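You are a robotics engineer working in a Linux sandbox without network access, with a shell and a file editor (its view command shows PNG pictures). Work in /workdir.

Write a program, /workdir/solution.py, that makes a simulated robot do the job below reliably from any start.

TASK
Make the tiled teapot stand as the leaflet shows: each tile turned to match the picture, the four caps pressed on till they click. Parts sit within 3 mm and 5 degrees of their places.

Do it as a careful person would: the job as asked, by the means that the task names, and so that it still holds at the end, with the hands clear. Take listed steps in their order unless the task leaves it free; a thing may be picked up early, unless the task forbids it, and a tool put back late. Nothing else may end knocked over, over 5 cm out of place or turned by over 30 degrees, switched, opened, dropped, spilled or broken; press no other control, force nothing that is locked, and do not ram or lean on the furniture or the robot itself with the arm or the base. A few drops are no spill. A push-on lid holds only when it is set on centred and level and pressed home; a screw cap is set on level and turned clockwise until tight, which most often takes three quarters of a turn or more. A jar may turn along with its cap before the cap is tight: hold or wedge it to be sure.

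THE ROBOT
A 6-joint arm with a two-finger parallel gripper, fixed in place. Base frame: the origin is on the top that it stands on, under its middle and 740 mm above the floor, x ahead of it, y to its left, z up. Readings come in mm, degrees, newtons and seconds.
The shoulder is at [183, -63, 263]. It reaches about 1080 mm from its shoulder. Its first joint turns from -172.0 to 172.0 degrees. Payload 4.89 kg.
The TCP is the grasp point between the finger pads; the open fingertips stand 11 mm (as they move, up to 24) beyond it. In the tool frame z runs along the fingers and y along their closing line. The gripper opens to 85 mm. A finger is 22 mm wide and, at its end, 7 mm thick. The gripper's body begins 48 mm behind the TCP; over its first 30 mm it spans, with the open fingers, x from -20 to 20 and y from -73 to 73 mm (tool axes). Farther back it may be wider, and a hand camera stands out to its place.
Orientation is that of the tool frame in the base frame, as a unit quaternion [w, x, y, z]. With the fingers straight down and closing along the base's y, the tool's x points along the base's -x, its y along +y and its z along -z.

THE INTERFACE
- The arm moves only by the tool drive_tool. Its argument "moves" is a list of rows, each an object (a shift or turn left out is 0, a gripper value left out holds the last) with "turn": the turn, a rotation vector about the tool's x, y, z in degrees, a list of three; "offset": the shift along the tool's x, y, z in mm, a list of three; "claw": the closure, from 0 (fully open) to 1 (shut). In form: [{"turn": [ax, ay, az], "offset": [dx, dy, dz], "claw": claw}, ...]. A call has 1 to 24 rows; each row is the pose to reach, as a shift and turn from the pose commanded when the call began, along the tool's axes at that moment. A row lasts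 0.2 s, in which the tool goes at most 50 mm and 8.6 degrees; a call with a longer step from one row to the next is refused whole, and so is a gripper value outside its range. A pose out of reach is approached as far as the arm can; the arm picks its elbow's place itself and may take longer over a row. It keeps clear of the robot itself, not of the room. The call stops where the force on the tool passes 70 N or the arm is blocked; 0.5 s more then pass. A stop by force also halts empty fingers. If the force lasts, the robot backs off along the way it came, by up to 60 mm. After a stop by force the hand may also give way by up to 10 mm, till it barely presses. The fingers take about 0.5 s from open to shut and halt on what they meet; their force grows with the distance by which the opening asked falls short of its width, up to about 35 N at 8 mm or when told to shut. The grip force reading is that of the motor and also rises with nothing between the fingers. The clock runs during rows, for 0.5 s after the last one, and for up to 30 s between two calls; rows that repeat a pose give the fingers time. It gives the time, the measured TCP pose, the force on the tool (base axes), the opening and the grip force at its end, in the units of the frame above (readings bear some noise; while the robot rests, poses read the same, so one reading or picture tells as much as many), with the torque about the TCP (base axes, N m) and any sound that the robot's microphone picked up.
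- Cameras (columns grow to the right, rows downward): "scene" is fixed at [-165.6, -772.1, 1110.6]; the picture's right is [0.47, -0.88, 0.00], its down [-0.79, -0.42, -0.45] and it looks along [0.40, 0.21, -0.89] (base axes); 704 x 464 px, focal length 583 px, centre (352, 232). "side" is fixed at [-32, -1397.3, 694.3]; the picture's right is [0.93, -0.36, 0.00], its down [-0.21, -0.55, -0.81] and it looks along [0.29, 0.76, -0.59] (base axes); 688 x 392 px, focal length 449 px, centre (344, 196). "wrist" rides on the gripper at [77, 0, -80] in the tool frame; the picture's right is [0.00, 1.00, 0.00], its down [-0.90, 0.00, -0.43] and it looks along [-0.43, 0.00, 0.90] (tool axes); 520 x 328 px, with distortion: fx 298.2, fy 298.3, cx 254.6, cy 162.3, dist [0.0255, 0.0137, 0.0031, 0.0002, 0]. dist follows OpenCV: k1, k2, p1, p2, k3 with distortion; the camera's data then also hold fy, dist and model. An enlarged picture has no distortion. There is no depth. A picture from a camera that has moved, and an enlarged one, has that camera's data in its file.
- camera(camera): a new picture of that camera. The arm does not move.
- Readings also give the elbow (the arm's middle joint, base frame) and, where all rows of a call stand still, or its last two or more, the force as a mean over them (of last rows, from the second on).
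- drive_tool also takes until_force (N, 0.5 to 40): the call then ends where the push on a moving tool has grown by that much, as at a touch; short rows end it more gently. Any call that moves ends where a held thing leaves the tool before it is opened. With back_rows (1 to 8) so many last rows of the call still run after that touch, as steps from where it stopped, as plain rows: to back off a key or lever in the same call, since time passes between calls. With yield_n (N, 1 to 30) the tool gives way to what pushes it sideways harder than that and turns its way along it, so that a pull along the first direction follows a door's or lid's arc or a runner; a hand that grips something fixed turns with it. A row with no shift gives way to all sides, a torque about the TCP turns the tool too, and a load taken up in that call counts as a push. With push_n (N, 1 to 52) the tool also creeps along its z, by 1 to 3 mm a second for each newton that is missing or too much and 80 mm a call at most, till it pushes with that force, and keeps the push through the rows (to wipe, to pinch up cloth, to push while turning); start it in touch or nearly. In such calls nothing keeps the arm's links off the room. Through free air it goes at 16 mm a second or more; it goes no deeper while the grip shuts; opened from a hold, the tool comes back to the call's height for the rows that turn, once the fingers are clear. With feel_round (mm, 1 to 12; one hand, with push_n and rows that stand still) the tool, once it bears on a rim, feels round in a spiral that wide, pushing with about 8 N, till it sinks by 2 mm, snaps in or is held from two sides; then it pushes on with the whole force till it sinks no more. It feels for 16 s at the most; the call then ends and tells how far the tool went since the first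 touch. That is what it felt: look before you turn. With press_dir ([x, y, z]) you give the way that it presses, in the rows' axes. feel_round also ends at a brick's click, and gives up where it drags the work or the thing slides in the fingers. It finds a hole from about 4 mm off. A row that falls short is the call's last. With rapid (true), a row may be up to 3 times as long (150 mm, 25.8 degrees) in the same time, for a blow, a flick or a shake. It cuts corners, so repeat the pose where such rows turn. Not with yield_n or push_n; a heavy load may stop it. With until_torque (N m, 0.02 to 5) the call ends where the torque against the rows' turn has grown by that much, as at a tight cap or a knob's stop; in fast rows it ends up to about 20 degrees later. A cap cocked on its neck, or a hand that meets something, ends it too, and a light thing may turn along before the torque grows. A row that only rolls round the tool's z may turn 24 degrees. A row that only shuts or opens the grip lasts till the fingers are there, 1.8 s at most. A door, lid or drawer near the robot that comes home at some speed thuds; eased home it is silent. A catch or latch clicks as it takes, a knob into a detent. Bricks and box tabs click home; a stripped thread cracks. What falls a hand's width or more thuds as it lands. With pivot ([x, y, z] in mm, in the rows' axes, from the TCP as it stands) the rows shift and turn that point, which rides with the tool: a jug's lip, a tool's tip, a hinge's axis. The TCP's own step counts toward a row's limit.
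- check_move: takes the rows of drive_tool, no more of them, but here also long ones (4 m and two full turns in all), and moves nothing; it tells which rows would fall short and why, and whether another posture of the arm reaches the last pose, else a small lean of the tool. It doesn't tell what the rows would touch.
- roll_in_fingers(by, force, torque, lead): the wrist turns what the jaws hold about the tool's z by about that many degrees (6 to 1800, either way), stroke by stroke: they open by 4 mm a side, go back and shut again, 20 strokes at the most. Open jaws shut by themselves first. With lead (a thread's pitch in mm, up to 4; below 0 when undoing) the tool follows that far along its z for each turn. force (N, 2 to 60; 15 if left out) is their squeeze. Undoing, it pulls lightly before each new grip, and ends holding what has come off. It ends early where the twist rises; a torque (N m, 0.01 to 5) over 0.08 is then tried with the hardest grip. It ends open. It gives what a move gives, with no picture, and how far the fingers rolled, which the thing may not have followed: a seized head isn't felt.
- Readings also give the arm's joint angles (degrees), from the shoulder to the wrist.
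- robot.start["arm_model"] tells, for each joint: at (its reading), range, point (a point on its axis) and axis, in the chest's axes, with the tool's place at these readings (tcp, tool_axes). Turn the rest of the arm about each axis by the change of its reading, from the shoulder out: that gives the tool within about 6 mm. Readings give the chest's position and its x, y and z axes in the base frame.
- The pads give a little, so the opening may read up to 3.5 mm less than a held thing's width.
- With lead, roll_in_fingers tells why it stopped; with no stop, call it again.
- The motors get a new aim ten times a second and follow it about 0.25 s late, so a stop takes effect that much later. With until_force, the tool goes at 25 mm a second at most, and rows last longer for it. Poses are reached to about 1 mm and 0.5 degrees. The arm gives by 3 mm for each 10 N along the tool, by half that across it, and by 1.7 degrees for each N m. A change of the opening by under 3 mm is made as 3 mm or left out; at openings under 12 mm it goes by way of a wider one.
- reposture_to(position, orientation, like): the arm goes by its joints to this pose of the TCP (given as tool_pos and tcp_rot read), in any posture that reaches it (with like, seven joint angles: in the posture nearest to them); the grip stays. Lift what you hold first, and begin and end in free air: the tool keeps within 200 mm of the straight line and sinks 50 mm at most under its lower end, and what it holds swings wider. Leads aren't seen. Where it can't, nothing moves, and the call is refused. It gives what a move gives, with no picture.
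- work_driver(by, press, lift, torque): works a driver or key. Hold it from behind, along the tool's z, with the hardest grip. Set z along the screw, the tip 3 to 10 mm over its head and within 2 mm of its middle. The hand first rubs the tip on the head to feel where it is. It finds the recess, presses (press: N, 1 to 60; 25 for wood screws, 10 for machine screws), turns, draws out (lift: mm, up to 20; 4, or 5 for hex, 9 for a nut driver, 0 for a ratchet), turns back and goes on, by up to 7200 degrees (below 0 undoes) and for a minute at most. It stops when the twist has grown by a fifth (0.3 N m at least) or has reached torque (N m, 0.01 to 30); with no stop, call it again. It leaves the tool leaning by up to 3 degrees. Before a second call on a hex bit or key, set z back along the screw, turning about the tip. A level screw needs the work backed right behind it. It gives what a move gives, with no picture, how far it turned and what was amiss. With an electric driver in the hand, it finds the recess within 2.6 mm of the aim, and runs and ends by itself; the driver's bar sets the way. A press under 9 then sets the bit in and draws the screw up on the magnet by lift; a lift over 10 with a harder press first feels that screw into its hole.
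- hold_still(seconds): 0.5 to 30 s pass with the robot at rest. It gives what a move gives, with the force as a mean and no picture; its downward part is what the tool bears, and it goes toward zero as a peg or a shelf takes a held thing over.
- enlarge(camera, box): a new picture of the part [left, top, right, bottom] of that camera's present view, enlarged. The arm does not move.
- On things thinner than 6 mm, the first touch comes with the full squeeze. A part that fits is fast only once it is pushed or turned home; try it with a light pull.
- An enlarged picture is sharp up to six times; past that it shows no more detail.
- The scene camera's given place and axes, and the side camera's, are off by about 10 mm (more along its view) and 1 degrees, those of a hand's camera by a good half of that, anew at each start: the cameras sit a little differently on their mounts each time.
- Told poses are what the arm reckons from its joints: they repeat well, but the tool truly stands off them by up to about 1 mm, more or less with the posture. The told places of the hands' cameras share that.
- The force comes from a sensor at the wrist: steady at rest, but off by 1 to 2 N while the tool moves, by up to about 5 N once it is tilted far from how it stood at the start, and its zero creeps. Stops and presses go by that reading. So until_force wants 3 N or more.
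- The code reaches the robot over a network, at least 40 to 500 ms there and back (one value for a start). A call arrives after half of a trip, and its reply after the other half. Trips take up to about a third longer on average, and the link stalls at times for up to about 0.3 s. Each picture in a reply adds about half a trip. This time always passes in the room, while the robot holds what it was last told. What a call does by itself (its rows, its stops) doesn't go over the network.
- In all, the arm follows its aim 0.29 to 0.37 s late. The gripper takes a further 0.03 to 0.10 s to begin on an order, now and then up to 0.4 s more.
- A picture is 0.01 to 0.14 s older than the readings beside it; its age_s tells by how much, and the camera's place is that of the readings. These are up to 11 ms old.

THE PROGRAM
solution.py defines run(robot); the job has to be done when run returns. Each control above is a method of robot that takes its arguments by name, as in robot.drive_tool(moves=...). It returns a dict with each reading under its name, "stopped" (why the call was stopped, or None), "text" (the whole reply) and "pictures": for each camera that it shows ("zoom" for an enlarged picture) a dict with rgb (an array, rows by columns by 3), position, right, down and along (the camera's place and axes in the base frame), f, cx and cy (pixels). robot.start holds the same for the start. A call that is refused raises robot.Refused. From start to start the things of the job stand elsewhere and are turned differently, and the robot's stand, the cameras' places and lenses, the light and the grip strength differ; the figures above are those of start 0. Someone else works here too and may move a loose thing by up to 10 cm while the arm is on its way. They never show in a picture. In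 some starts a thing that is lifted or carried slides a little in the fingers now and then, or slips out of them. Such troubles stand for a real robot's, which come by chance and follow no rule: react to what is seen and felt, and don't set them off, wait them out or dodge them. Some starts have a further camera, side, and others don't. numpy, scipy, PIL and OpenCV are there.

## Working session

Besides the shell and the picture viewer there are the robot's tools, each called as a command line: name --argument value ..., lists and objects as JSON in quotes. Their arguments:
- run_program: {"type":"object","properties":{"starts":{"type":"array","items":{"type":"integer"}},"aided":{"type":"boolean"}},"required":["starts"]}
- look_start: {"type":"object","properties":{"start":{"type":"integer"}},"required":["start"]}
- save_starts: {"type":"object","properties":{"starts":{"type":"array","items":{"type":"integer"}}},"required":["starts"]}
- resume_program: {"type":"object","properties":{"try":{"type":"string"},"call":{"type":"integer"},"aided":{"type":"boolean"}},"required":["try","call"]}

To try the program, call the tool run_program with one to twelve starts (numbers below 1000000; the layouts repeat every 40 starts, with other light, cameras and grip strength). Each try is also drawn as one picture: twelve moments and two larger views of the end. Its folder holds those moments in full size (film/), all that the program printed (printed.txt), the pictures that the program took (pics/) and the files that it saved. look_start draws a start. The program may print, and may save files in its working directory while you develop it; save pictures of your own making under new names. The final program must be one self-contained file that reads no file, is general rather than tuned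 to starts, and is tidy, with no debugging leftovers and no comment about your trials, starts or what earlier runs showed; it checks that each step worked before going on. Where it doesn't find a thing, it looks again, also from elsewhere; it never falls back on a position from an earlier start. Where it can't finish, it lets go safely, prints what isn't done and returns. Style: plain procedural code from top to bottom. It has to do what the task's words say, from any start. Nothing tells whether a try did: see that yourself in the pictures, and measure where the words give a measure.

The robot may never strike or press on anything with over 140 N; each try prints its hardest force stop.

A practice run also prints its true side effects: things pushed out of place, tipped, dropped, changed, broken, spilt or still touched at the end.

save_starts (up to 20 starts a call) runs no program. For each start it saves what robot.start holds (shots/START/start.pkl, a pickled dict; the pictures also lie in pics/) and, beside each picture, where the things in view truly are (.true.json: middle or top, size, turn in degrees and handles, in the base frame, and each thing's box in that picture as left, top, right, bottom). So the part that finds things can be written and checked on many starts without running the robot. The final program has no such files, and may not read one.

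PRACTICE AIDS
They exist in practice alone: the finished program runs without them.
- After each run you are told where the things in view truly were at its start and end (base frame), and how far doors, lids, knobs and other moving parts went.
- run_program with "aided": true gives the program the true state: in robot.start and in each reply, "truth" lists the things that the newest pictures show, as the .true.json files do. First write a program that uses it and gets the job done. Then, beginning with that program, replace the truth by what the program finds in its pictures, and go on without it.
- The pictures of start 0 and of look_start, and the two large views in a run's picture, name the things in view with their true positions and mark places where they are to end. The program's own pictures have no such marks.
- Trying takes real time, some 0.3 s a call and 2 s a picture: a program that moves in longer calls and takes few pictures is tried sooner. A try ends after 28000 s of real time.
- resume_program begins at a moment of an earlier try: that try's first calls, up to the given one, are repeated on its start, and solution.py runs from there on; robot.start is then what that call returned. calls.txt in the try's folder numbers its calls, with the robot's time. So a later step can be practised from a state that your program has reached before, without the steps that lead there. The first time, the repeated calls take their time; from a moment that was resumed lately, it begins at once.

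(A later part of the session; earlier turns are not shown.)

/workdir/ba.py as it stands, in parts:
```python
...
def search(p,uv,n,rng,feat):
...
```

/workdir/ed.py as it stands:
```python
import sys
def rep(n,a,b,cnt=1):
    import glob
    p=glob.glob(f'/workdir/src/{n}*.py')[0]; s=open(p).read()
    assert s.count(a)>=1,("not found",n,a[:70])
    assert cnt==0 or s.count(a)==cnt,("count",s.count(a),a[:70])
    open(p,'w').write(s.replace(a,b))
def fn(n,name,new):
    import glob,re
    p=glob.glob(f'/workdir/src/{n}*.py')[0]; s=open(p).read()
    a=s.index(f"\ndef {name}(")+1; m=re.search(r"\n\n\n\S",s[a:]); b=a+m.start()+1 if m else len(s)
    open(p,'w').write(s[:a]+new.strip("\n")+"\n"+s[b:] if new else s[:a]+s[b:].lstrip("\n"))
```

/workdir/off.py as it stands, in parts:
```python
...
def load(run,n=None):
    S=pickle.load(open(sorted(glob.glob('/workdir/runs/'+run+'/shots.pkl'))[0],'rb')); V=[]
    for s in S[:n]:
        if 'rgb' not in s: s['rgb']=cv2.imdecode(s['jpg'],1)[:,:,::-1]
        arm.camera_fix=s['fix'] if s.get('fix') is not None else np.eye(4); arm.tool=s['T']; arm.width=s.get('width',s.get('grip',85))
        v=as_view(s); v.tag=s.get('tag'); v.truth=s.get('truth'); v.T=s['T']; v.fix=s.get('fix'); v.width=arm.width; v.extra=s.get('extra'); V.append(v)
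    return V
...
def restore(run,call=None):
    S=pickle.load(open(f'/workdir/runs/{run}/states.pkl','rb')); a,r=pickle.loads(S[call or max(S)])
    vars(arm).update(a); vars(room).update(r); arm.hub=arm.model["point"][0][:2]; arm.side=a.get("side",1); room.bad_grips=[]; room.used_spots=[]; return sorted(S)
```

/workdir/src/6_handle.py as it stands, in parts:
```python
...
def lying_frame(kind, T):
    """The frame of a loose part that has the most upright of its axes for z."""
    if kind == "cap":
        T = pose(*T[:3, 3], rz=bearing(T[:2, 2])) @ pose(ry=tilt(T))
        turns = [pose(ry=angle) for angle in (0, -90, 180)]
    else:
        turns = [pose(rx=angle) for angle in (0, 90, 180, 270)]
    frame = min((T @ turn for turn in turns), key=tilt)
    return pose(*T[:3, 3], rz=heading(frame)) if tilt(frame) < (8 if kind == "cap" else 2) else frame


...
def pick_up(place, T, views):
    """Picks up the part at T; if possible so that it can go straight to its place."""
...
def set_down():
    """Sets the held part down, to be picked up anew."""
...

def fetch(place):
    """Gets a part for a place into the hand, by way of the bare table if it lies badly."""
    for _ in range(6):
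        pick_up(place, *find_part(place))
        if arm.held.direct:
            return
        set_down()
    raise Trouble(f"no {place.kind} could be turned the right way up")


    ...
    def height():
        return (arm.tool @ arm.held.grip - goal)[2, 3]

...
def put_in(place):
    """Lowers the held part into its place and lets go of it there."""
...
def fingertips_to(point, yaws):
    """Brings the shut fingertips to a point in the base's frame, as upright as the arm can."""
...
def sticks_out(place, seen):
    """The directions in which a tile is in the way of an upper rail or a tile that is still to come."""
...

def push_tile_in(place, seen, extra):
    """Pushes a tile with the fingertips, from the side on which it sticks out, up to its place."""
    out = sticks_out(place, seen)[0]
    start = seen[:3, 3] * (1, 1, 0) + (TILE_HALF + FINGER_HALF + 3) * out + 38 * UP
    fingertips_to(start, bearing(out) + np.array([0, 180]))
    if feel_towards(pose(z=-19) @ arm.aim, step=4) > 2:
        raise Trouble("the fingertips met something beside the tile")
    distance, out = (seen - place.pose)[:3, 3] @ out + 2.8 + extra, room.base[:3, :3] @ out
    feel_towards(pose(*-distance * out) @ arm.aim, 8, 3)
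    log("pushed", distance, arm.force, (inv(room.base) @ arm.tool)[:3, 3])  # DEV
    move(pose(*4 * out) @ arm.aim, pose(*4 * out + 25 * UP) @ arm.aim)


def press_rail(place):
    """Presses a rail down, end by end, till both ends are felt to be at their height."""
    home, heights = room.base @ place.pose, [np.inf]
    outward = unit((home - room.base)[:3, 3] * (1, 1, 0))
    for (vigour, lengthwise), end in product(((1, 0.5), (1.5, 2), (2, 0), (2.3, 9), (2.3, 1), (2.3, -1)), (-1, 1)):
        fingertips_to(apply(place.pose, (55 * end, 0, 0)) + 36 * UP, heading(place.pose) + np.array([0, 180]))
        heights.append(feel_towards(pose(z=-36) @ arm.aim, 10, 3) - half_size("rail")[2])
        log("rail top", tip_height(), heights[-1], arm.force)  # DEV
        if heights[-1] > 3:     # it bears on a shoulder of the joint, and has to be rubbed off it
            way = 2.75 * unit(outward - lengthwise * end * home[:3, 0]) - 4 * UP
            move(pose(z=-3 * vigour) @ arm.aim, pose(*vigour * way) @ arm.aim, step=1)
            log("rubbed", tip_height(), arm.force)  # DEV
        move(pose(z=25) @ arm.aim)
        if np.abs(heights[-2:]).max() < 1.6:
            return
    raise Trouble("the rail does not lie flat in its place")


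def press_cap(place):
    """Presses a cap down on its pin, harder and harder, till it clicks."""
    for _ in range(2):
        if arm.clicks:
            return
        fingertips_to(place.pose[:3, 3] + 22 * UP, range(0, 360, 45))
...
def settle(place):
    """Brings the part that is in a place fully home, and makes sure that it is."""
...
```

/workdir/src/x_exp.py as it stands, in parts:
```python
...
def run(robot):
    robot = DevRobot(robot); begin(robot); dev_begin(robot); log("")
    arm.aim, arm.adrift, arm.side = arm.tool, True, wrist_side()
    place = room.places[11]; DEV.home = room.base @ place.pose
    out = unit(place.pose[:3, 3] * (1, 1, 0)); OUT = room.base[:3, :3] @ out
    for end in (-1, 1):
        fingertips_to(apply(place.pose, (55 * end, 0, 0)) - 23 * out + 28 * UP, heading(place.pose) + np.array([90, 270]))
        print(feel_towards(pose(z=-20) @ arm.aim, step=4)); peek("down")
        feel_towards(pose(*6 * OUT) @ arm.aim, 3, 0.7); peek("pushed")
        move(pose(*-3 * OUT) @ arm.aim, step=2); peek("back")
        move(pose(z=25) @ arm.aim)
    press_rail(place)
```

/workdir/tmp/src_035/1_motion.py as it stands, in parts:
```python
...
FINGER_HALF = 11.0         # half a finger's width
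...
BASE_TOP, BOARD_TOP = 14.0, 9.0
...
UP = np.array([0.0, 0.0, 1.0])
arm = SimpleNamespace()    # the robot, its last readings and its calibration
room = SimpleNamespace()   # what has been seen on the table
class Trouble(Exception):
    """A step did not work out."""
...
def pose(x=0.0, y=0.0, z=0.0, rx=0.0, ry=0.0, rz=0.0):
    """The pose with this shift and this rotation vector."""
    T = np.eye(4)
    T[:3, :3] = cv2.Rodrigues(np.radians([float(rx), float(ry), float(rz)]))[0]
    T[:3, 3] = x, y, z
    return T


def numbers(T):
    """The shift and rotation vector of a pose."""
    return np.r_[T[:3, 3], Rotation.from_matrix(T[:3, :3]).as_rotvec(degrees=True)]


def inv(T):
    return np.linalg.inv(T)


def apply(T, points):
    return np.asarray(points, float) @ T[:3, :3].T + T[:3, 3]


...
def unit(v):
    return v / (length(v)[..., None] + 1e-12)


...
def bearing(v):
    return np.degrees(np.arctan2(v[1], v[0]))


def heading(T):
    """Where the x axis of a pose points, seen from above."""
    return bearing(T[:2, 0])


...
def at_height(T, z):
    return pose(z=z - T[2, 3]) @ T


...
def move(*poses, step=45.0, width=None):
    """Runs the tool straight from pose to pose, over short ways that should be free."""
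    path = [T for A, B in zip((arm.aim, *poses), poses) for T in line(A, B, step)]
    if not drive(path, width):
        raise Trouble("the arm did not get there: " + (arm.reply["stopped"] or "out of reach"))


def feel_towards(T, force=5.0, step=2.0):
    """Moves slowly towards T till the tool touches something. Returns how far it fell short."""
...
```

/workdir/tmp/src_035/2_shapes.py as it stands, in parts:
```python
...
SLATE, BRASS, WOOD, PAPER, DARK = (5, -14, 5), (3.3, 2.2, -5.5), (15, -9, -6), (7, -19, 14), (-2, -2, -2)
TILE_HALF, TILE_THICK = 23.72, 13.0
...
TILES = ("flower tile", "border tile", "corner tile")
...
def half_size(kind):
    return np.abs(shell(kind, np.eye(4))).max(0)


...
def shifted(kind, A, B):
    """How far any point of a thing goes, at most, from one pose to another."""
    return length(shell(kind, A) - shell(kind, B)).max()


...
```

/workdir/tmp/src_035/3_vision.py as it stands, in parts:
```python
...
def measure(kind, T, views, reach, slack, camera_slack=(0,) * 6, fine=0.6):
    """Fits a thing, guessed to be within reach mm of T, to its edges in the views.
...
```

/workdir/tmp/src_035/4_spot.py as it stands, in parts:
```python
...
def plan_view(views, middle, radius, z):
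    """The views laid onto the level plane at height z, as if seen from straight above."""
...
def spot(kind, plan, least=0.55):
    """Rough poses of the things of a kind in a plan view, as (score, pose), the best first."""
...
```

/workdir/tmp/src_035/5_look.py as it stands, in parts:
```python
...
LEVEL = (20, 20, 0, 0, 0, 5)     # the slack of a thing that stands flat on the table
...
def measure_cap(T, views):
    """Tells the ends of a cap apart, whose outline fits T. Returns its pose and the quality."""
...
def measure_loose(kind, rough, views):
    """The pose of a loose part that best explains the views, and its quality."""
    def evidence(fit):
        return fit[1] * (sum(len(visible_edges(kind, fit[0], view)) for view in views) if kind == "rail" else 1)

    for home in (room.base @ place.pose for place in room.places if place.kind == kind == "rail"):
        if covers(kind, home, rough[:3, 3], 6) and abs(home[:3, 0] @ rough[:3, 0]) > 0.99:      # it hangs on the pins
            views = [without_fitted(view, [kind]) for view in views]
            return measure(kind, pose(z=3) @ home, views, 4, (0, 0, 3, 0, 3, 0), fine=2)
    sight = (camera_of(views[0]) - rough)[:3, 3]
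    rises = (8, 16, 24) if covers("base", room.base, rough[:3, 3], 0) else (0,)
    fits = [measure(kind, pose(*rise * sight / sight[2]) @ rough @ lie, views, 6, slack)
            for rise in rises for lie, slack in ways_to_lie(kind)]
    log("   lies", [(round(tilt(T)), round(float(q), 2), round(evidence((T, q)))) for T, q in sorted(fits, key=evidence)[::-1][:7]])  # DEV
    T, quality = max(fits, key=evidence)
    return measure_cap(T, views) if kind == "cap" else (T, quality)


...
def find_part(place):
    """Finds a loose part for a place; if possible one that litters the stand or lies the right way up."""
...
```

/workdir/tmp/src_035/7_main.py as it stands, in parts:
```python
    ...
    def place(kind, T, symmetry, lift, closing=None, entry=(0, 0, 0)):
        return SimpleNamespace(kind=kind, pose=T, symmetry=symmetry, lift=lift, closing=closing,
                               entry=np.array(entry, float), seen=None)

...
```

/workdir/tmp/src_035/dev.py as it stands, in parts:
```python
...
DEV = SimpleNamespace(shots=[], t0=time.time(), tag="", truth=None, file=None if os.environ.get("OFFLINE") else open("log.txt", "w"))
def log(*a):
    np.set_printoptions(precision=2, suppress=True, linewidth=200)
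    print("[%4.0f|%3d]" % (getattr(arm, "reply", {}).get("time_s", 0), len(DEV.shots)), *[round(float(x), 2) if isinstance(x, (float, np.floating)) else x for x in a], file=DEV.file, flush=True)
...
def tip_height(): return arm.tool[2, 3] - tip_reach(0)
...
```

```bash
cd /workdir && python - <<'E'
from ed import *
fn(6,'push_tile_in','''
def nudge(start, way, distance, force):
    """Lowers the shut fingertips to a point in the base's frame, and pushes sideways from there."""
    fingertips_to(start + 19 * UP, bearing(way) + np.array([0, 180]))
    if feel_towards(pose(z=-19) @ arm.aim, step=4) > 2:
        raise Trouble("the fingertips met something on the stand")
    way = room.base[:3, :3] @ way
    feel_towards(pose(*distance * way) @ arm.aim, force, force / 3)
    log("pushed", distance, arm.force, (inv(room.base) @ arm.tool)[:3, 3])  # DEV
    move(pose(*-4 * way) @ arm.aim, pose(*25 * UP - 4 * way) @ arm.aim)


def push_tile_in(place, seen, extra):
    """Pushes a tile, from the side on which it sticks out, up to its place."""
    out = sticks_out(place, seen)[0]
    start = seen[:3, 3] * (1, 1, 0) + (TILE_HALF + FINGER_HALF + 3) * out + (BASE_TOP + 5) * UP
    nudge(start, -out, (seen - place.pose)[:3, 3] @ out + 2.8 + extra, 8)
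''')
fn(6,'press_rail','''
def press_rail(place):
    """Presses a rail down, end by end, till both ends are felt to be at their height.

    An end that bears on a shoulder of its joint is pushed outward and rubbed lengthwise, by turns.
    """
    heights, out = [np.inf], unit(place.pose[:3, 3] * (1, 1, 0))
    for vigour, end in product((0, 1.3, 0, 2.2, 0, 2.2, 0), (-1, 1)):
        point = apply(place.pose, (55 * end, 0, 0))
        fingertips_to(point + 36 * UP, heading(place.pose) + np.array([0, 180]))
        heights.append(feel_towards(pose(z=-36) @ arm.aim, 10, 3) - half_size("rail")[2])
        log("rail top", tip_height(), heights[-1], arm.force)  # DEV
        if heights[-1] > 3 and vigour:
            way = -2.75 * end * (room.base @ place.pose)[:3, 0] - 4 * UP
            move(pose(z=-3 * vigour) @ arm.aim, pose(*vigour * way) @ arm.aim, step=1)
            log("rubbed", tip_height(), arm.force)  # DEV
        move(pose(z=25) @ arm.aim)
        if heights[-1] > 3 and not vigour:
            nudge(point - (FINGER_HALF + 13) * out + 8 * UP, out, 7, 3)
        if np.abs(heights[-2:]).max() < 1.6:
            return
    raise Trouble("the rail does not lie flat in its place")
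''')
fn(6,'fetch','''
def has_dropped_in(place, T):
    """Whether a rail or cap at T is down in this place, where it cannot be gripped anew."""
    return place.kind not in TILES and any(shifted(place.kind, T @ pose(rz=turn), room.base @ place.pose) < 3
                                           for turn in range(0, 360, place.symmetry))


def fetch(place):
    """Gets a part for a place into the hand, by way of the bare table if it lies badly.

    Returns False if the place turns out to have its part already.
    """
    for _ in range(6):
        T, views = find_part(place)
        if has_dropped_in(place, T):
            return False
        pick_up(place, T, views)
        if arm.held.direct:
            return True
        set_down()
    raise Trouble(f"no {place.kind} could be turned the right way up")
''')
rep(7,'''        fetch(place)
        arm.clicks = 0
        put_in(place)
        settle(place)
        room.bad_grips, room.used_spots = [], []
''','''        if fetch(place):
            put_in(place)
        settle(place)
        arm.clicks, room.bad_grips, room.used_spots = 0, [], []
''')
E
for r in 81 89; do ./lg 035_start$r 0 2100 170 | sed 's/| truth/|/' | grep -B6 -A9 TROUBLE; echo; done;  ./lg 035_start92 0 200 170 | head
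```

```text
[ 186| 37] examine rail [ 271.69 -856.01 14. ] 0.99 [(0.96, 2), (0.61, 104)]
[ 190| 39] -> [ 272.57 -858.53 17.59] yaw 95.14 tilt 1.65 q 0.97 | off [-0.4 -0.5 1.6] yaw -85.0 tilt 0
[ 190| 39] plan cost 195.68 yaw 95.14 lean 0.0 stance [0. 0. 0.] True room 232.05
[ 194| 40] pregrasp [ 0.86 -0.71 -0.01 0.07 0.42 -0.61] 0.8
[ 199| 40] gripped 18.1 of 18.0 force [1. 0.4 0.7] [ 0.49 -0.34 0.49 -0.08 0.08 0.04]
[ 202| 41] held [ 0.02 -1.57 -0.18] [-0.71 -0.12 0.06] at [-13.62 -0.12 18.64] q 0.83 w 18.1 | off [0. 0.6 1.4] yaw -85.0 tilt 0
[ 208| 41] TROUBLE the rail did not come up cleanly
[ 208| 41] ===== rail [ 0. 82.] call 143
[ 213| 42] examine rail [ 272.57 -858.53 17.59] 2.0 [(0.96, 0)]
[ 215| 44] -> [ 272.9 -857.47 16.64] yaw 94.92 tilt 0.18 q 0.98 | off [-0.1 0.5 0.6] yaw -85.0 tilt 0
[ 215| 44] plan cost 289.64 yaw 94.92 lean 0.0 stance [0. 0. 0.] True room 228.32
[ 222| 45] pregrasp [-0.68 -0.18 -0.39 0.01 -0.1 0.01] 0.85
[ 227| 45] gripped 18.1 of 18.0 force [ 0.7 -0.4 1.6] [ 0.5 -0.02 0.45 0.08 0.08 0.3 ]
[ 230| 46] held [ 0.02 -0.41 0.07] [-0.13 0.12 0.01] at [-13.08 0.12 19.04] q 0.82 w 18.1 | off [0.4 0. 0.1] yaw -85.0 tilt 0
[ 234| 47] base check [-0.35 0.07 -0.32] 0.8
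[ 238| 48] held [ 0. 0.01 -0. ] [-0.2 0.01 -0.01] at [-13.28 0.14 19.03] q 0.91 w 18.1 | off [-0. 0.9 -0.1] yaw -15.0 tilt 0

[ 985|142] examine rail [ 378.75 -845.79 15.77] 2.0 [(0.99, 4), (0.87, 54)]
[ 990|144] -> [ 378.8 -845.35 15.75] yaw 88.54 tilt 178.39 q 0.89 | off [-0.2 0.7 -0.3] yaw -91.0 tilt 180
[ 990|144] plan cost 251.91 yaw 88.54 lean 0.0 stance [0. 0. 0.] True room 104.98
[ 995|145] pregrasp [-0.45 -0.42 0.66 0.02 0.28 -0.65] 0.84
[1001|145] gripped 18.0 of 18.0 force [-0.9 -0.6 -0.1] [-0.14 -0.74 -0.35 0.08 0.08 -0.16]
[1004|146] held [0.01 2.17 0.01] [-0.3 -0.02 -0.07] at [-10.93 -0.02 26.01] q 0.75 w 18.0 | off [-0.3 -0.9 -1.4] yaw -91.0 tilt 180
[1011|146] TROUBLE the rail did not come up cleanly
[1011|146] ===== rail [-82. 0.] call 597
[1015|147] base check [-0.47 0.19 0.02] 0.79
[1025|149] placed flower tile [-0.54 -0.84 0.33] [-0.07 -0.01 0.05] q 0.91
[1025|149] placed border tile [-0.49 -0.81 0.15] [-0.37 0.52 0. ] q 0.94
[1025|149] placed border tile [-0.26 -1.06 0.41] [-0.39 -0.44 0.14] q 0.95
[1025|149] placed border tile [-0.2 -0.45 0.33] [-0.15 -0.17 0.23] q 0.97
[1025|149] placed border tile [-1.13 -0.32 0.37] [-0.29 -0.1 0.17] q 0.77
[1028|150] placed border tile [-0.57 -0.25 0.01] [0.11 0.1 0.02] q 1.0
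[1028|150] placed corner tile [-0.53 -0.44 0.18] [-1.41 0.83 -0.01] q 0.98

[ 56| 12] base [(0.83, 0.33), (0.55, 0.2)] [ 318.31 -492.31 0. 0. 0. 74.6 ]
[ 56| 12] leaflet [] None
[ 56| 12] TROUBLE the leaflet is not to be seen
[ 114| 24] base [(0.88, 0.38), (0.52, 0.19)] [ 319.47 -491.74 0. 0. 0. 75.43]
[ 114| 24] leaflet [(0.52, 0.43)] [ 497.02 -476.35 6. 0. 0. -6.96]
[ 160| 36] calibrated [ 315.1 -490.85 0. 0. 0. -12.27] 0.85 [ 5.46 -2.78 -14.01 0.36 0.37 -0.49] 12
[ 160| 36] calibrated [ 315.17 -490.85 0. 0. 0. -12.25] 0.87 [ 5.45 -2.74 -14.01 0.36 0.37 -0.49] 4
[ 160| 36] ===== rail [ 0. -82.] call 113
[ 188| 37] examine rail [ 260.97 -770.79 14. ] 1.0 [(0.98, 2), (0.96, 52)]
[ 191| 39] -> [ 262.4 -771.1 16.31] yaw 89.86 tilt 0.16 q 0.92 | truth off [-0.6 -0.1 0.3] yaw -90.0 tilt 0
```

```bash
cd /workdir && python - <<'E'
from ed import *
rep(5,'''    return measure_cap(T, views) if kind == "cap" else (T, quality)
''','''    if kind == "cap":
        return measure_cap(T, views)
    frame = lying_frame(kind, T)        # what lies nearly level is taken to lie level
    return frame @ (inv(frame) @ T).round(), quality
''')
E
for f in runs/02[5-8]*/log.txt runs/03[235]*/log.txt; do echo -n "$(echo $f | cut -d/ -f2 | sed s/_start/:/) $(grep -m1 '] base \[' $f | grep -o '\[(.*)\]' | cut -c2-27) L $(grep -m1 '] leaflet' $f | grep -o '\[(.*)\]'| cut -c2-27) ; "; done | tr -d ' ' | tr ';' '\n' | paste - - - ; cat > t13.py <<'E'
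from off import *
V=load('035_start92',12); calls=restore('035_start92'); restore('035_start92',calls[0]); L=room.leaflet; print(numbers(L)); arm.camera_fix=np.eye(4)
pl=plan_view(V,room.middle,500,7)
a=pl.rgb[::-1,:,::-1].clip(0,255).astype(np.uint8)
lay=np.nan_to_num(pl.shades@np.float32(PAPER)); b=cv2.cvtColor(np.clip((lay[::-1]-np.median(lay[pl.known]))*30+128,0,255).astype(np.uint8),cv2.COLOR_GRAY2BGR)
cv2.imwrite('tmp/a.png',np.hstack([a,b]))
print([(s,numbers(T)) for s,T in spot('leaflet',pl,0.3)][:4])
E
python t13.py
```

```text
025:3(0.99,0.55)]L(0.93,0.48)]	025:48(0.96,0.42)]L(0.94,0.51)]	025:51(0.85,0.33),(0.52,0.17)L(0.91,0.46)]
026:10(0.97,0.38),(0.51,0.3)]L(0.83,0.51),(0.5,0.08)]	026:13(0.92,0.38)]L(0.88,0.53),(0.62,0.12)	026:4(0.97,0.51)]L(0.88,0.57),(0.65,0.13)
026:5(0.64,0.39)]L(0.85,0.41),(0.68,0.15)	026:6(0.98,0.67),(0.5,0.29)]L(0.88,0.48)]	026:7(0.86,0.27)]L(0.68,0.38)]
027:1(0.83,0.33)]L(0.68,0.39),(0.63,0.09)	027:12(0.97,0.53),(0.6,0.25)]L(0.89,0.61),(0.61,0.15)	027:13(0.92,0.39)]L(0.87,0.53),(0.61,0.1),
027:14L(0.75,0.2),(0.62,0.52)]	027:18(0.98,0.56)]L(0.84,0.54)]	027:19(0.95,0.39)]L(0.88,0.53)]
027:6(0.98,0.68),(0.5,0.31)]L(0.88,0.47)]	027:7(0.86,0.29)]L(0.68,0.38)]	028:11(0.98,0.52)]L(0.8,0.58),(0.53,0.09)]
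028:15(0.88,0.3)]L(0.73,0.41)]	028:16(0.96,0.61)]L(0.87,0.6),(0.51,0.1)]	028:17(0.99,0.59),(0.54,0.15)L(0.77,0.56)]
028:2(0.93,0.51)]L(0.88,0.59),(0.52,0.11)	028:47(0.92,0.33)]L(0.81,0.33),(0.53,0.02)	028:52(0.98,0.51),(0.56,0.32)L(0.88,0.55),(0.56,0.15)
028:54(0.99,0.55)]L(0.86,0.53),(0.59,0.13)	028:8(0.98,0.56)]L(0.85,0.57)]	028:9(0.96,0.44)]L(0.74,0.45),(0.58,0.18)
032:41(0.96,0.46)]L(0.65,0.6)]	032:43(0.92,0.5)]L(0.97,0.57)]	032:45(0.95,0.49)]L(0.92,0.46),(0.54,0.1)]
032:50(0.95,0.33)]L(0.81,0.4),(0.53,0.15)]	033:11(0.98,0.51)]L(0.8,0.58),(0.52,0.09)]	033:41(0.96,0.46)]L(0.66,0.61)]
033:45(0.94,0.5)]L(0.92,0.44),(0.54,0.1)]	033:50(0.95,0.33)]L(0.81,0.4),(0.53,0.15)]	033:52(0.98,0.51),(0.57,0.31)L(0.88,0.56),(0.56,0.14)
033:54(0.99,0.55)]L(0.86,0.53),(0.6,0.13)]	033:83(0.98,0.57)]L(0.8,0.42)]	033:86(0.94,0.55)]L(0.7,0.33)]
033:93(0.96,0.35)]L(0.59,0.36),(0.55,0.07)	033:98(0.92,0.59)]L(0.97,0.61),(0.51,0.13)	035:80(0.7,0.23)]L(0.66,0.15),(0.62,0.36)
035:81(0.85,0.36)]L(0.84,0.44)]	035:82(0.95,0.57)]L(0.94,0.64),(0.68,0.15)	035:84(0.89,0.37)]L(0.84,0.48)]
035:85(0.88,0.39)]L(0.74,0.47),(0.51,0.14)	035:87(0.99,0.69)]L(0.83,0.63)]	035:88(0.95,0.43)]L(0.9,0.48)]
035:89(0.93,0.45)]L(0.88,0.47),(0.6,0.21),	035:90(0.95,0.49)]L(0.81,0.52),(0.55,0.13)	035:91(0.87,0.59)]L(0.86,0.49)]
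035:92(0.83,0.33),(0.55,0.2)]L	035:94(0.96,0.62)]L(0.72,0.62),(0.51,0.11)	
[ 491.65 -476.87    6.      0.      0.     -6.09]
[(np.float32(0.45286164), array([ 257.47, -219.74,    7.  ,    0.  ,    0.  ,   90.  ])), (np.float32(0.45223448), array([ 499.47, -483.74,    7.  ,    0.  ,    0.  ,   -6.  ])), (np.float32(0.3323546), array([ 523.47, -265.74,    7.  ,    0.  ,    0.  ,   -6.  ]))]
```

View /workdir/tmp/a.png

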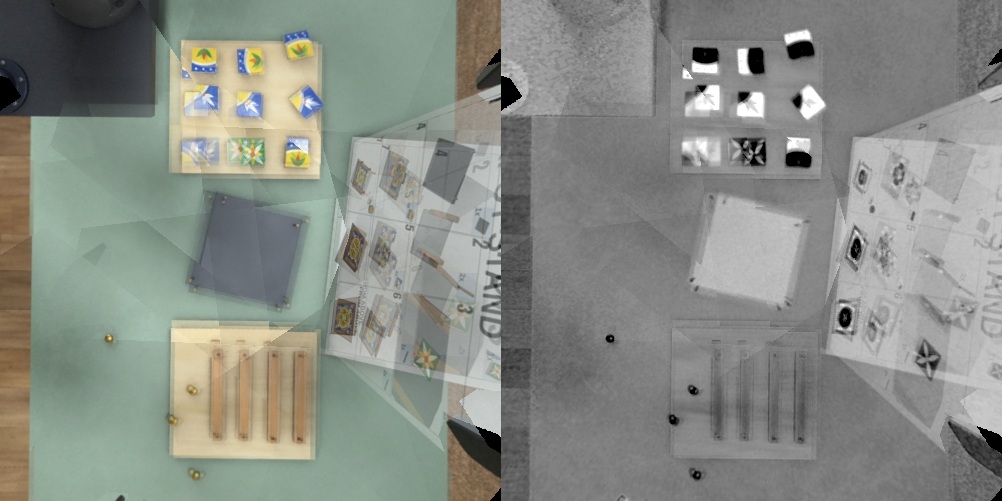

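```bash
cd /workdir && cat > t13.py <<'E'
from off import *
import off
for run in sys.argv[1:]:
    V=load(run,14); n=int(re.search(r'\| *(\d+)\] base \[',open(f'runs/{run}/log.txt').read()).group(1)); V=V[:n]
    calls=restore(run); restore(run,calls[0]); L=room.leaflet; B=room.base; fix=arm.camera_fix; arm.camera_fix=np.eye(4)
    def leaf():
        out=[]
        for s,T in spot('leaflet',plan_view(V,room.middle,500,7),0.3)[:3]:
            T,q=measure('leaflet',at_height(T,6),V,30,LEVEL,fine=10); out.append('%s%.2f/%.2f'%('+' if shifted('leaflet',T,L)<25 else '-',s,q))
        return ' '.join(out)
    off.outline_probes=lambda k,o=outline_probes: [((12, y), (-12, y)) for y in np.linspace(-200, 200, 21)] if k=='leaflet' else o(k)
    a=leaf()
    T,q=measure('base',B@pose(4,4),V,25,LEVEL,(7,7,7,1,1,1),fine=4)
    print(run,a,'|| q %.2f'%q,numbers(fix).round(1),numbers(inv(fix)@arm.camera_fix).round(1),leaf(),flush=True)
E
timeout 560 python t13.py 035_start92 035_start80 033_start93 027_start14 027_start1 026_start5 026_start7 033_start41 033_start86 035_start85 028_start9 035_start82 | sed 's/  */ /g'
```

```text
035_start92 +0.54/0.40 -0.52/0.08 -0.41/0.16 || q 0.68 [ 5.4 -2.7 -14. 0.4 0.4 -0.5] [-2. 0.1 1. 0.1 0.3 -0.1] +0.77/0.66 -0.47/0.11 -0.46/0.26
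035_start80 +0.82/0.36 -0.76/0.14 -0.53/0.14 || q 0.59 [ 7.4 -0.4 -6.5 -0. 0.5 0.5] [-0.5 -1.5 1.3 -0.1 0.2 -0.4] +0.96/0.63 -0.77/0.14 -0.54/0.17
033_start93 -0.71/0.08 +0.69/0.37 -0.54/0.11 || q 0.54 [-1.3 3.7 9.2 -0.2 -0.5 0.5] [ 7.1 -4.4 0.1 -0.6 -1.1 0.1] +0.81/0.52 -0.75/0.09 -0.50/0.09
027_start14 +0.78/0.48 -0.42/0.17 -0.36/0.13 || q 0.15 [ 0.5 -5.3 -6.2 -0. -0.2 0.2] [ 2.8 5.1 10.1 1.9 -0.1 -0.3] +0.79/0.49 -0.51/0.18 -0.42/0.19
027_start1 +0.79/0.39 -0.61/0.09 -0.53/0.10 || q 0.62 [ 2.9 -3.3 -9.3 0.5 -0.8 0. ] [-2. 0.9 2.2 0.2 0.3 -0.2] +0.81/0.65 -0.63/0.10 -0.43/0.10
026_start5 +0.89/0.41 -0.76/0.15 -0.51/0.16 || q 0.76 [-0.1 -9.9 -9.4 -0.3 -0.2 -0.1] [-1.5 1.4 0.8 0.3 0.2 -0.1] +0.94/0.67 -0.85/0.16 -0.48/0.11
026_start7 +0.88/0.38 -0.48/0.07 -0.46/0.15 || q 0.57 [-5.3 5.5 8.7 -0.3 0.1 -0.3] [-0.8 -1.3 1.4 -0.1 0.1 0. ] +0.93/0.56 -0.48/0.08 -0.47/0.16
033_start41 +0.71/0.61 -0.55/0.11 -0.42/0.09 || q 0.59 [-4.6 0.4 -3.6 0.2 -0.1 0.2] [-1.1 -0.7 1.8 0. 0.4 -0.7] +0.74/0.66 -0.55/0.11 -0.43/0.10
033_start86 +0.90/0.32 -0.46/0.18 -0.46/0.16 || q 0.86 [ 4.5 -1.7 -1.1 0. 0.3 0.1] [-1.8 -3.4 1.1 -0.4 0.3 -0.1] +0.94/0.52 -0.50/0.17 -0.47/0.22
035_start85 +0.89/0.47 -0.67/0.15 -0.46/0.15 || q 0.67 [-4.7 2.2 -9.9 -0.1 -0.4 -0.3] [-3. -3.3 1.8 -0.3 0.4 0.2] +0.90/0.66 -0.68/0.11 -0.49/0.10
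028_start9 +0.82/0.45 -0.58/0.19 -0.51/0.16 || q 0.55 [ 5.3 0.2 -7.7 0.4 -0.3 0.3] [-1.2 -2.6 0. -0.3 0.2 -0.1] +0.82/0.58 -0.51/0.17 -0.51/0.18
035_start82 +0.93/0.63 -0.74/0.16 -0.48/0.16 || q 0.58 [-3.1 0.1 -1.9 -0.2 0.2 0.4] [ 2. 2.5 2.9 0.5 -0.2 -0.2] +0.92/0.63 -0.75/0.15 -0.49/0.23
```

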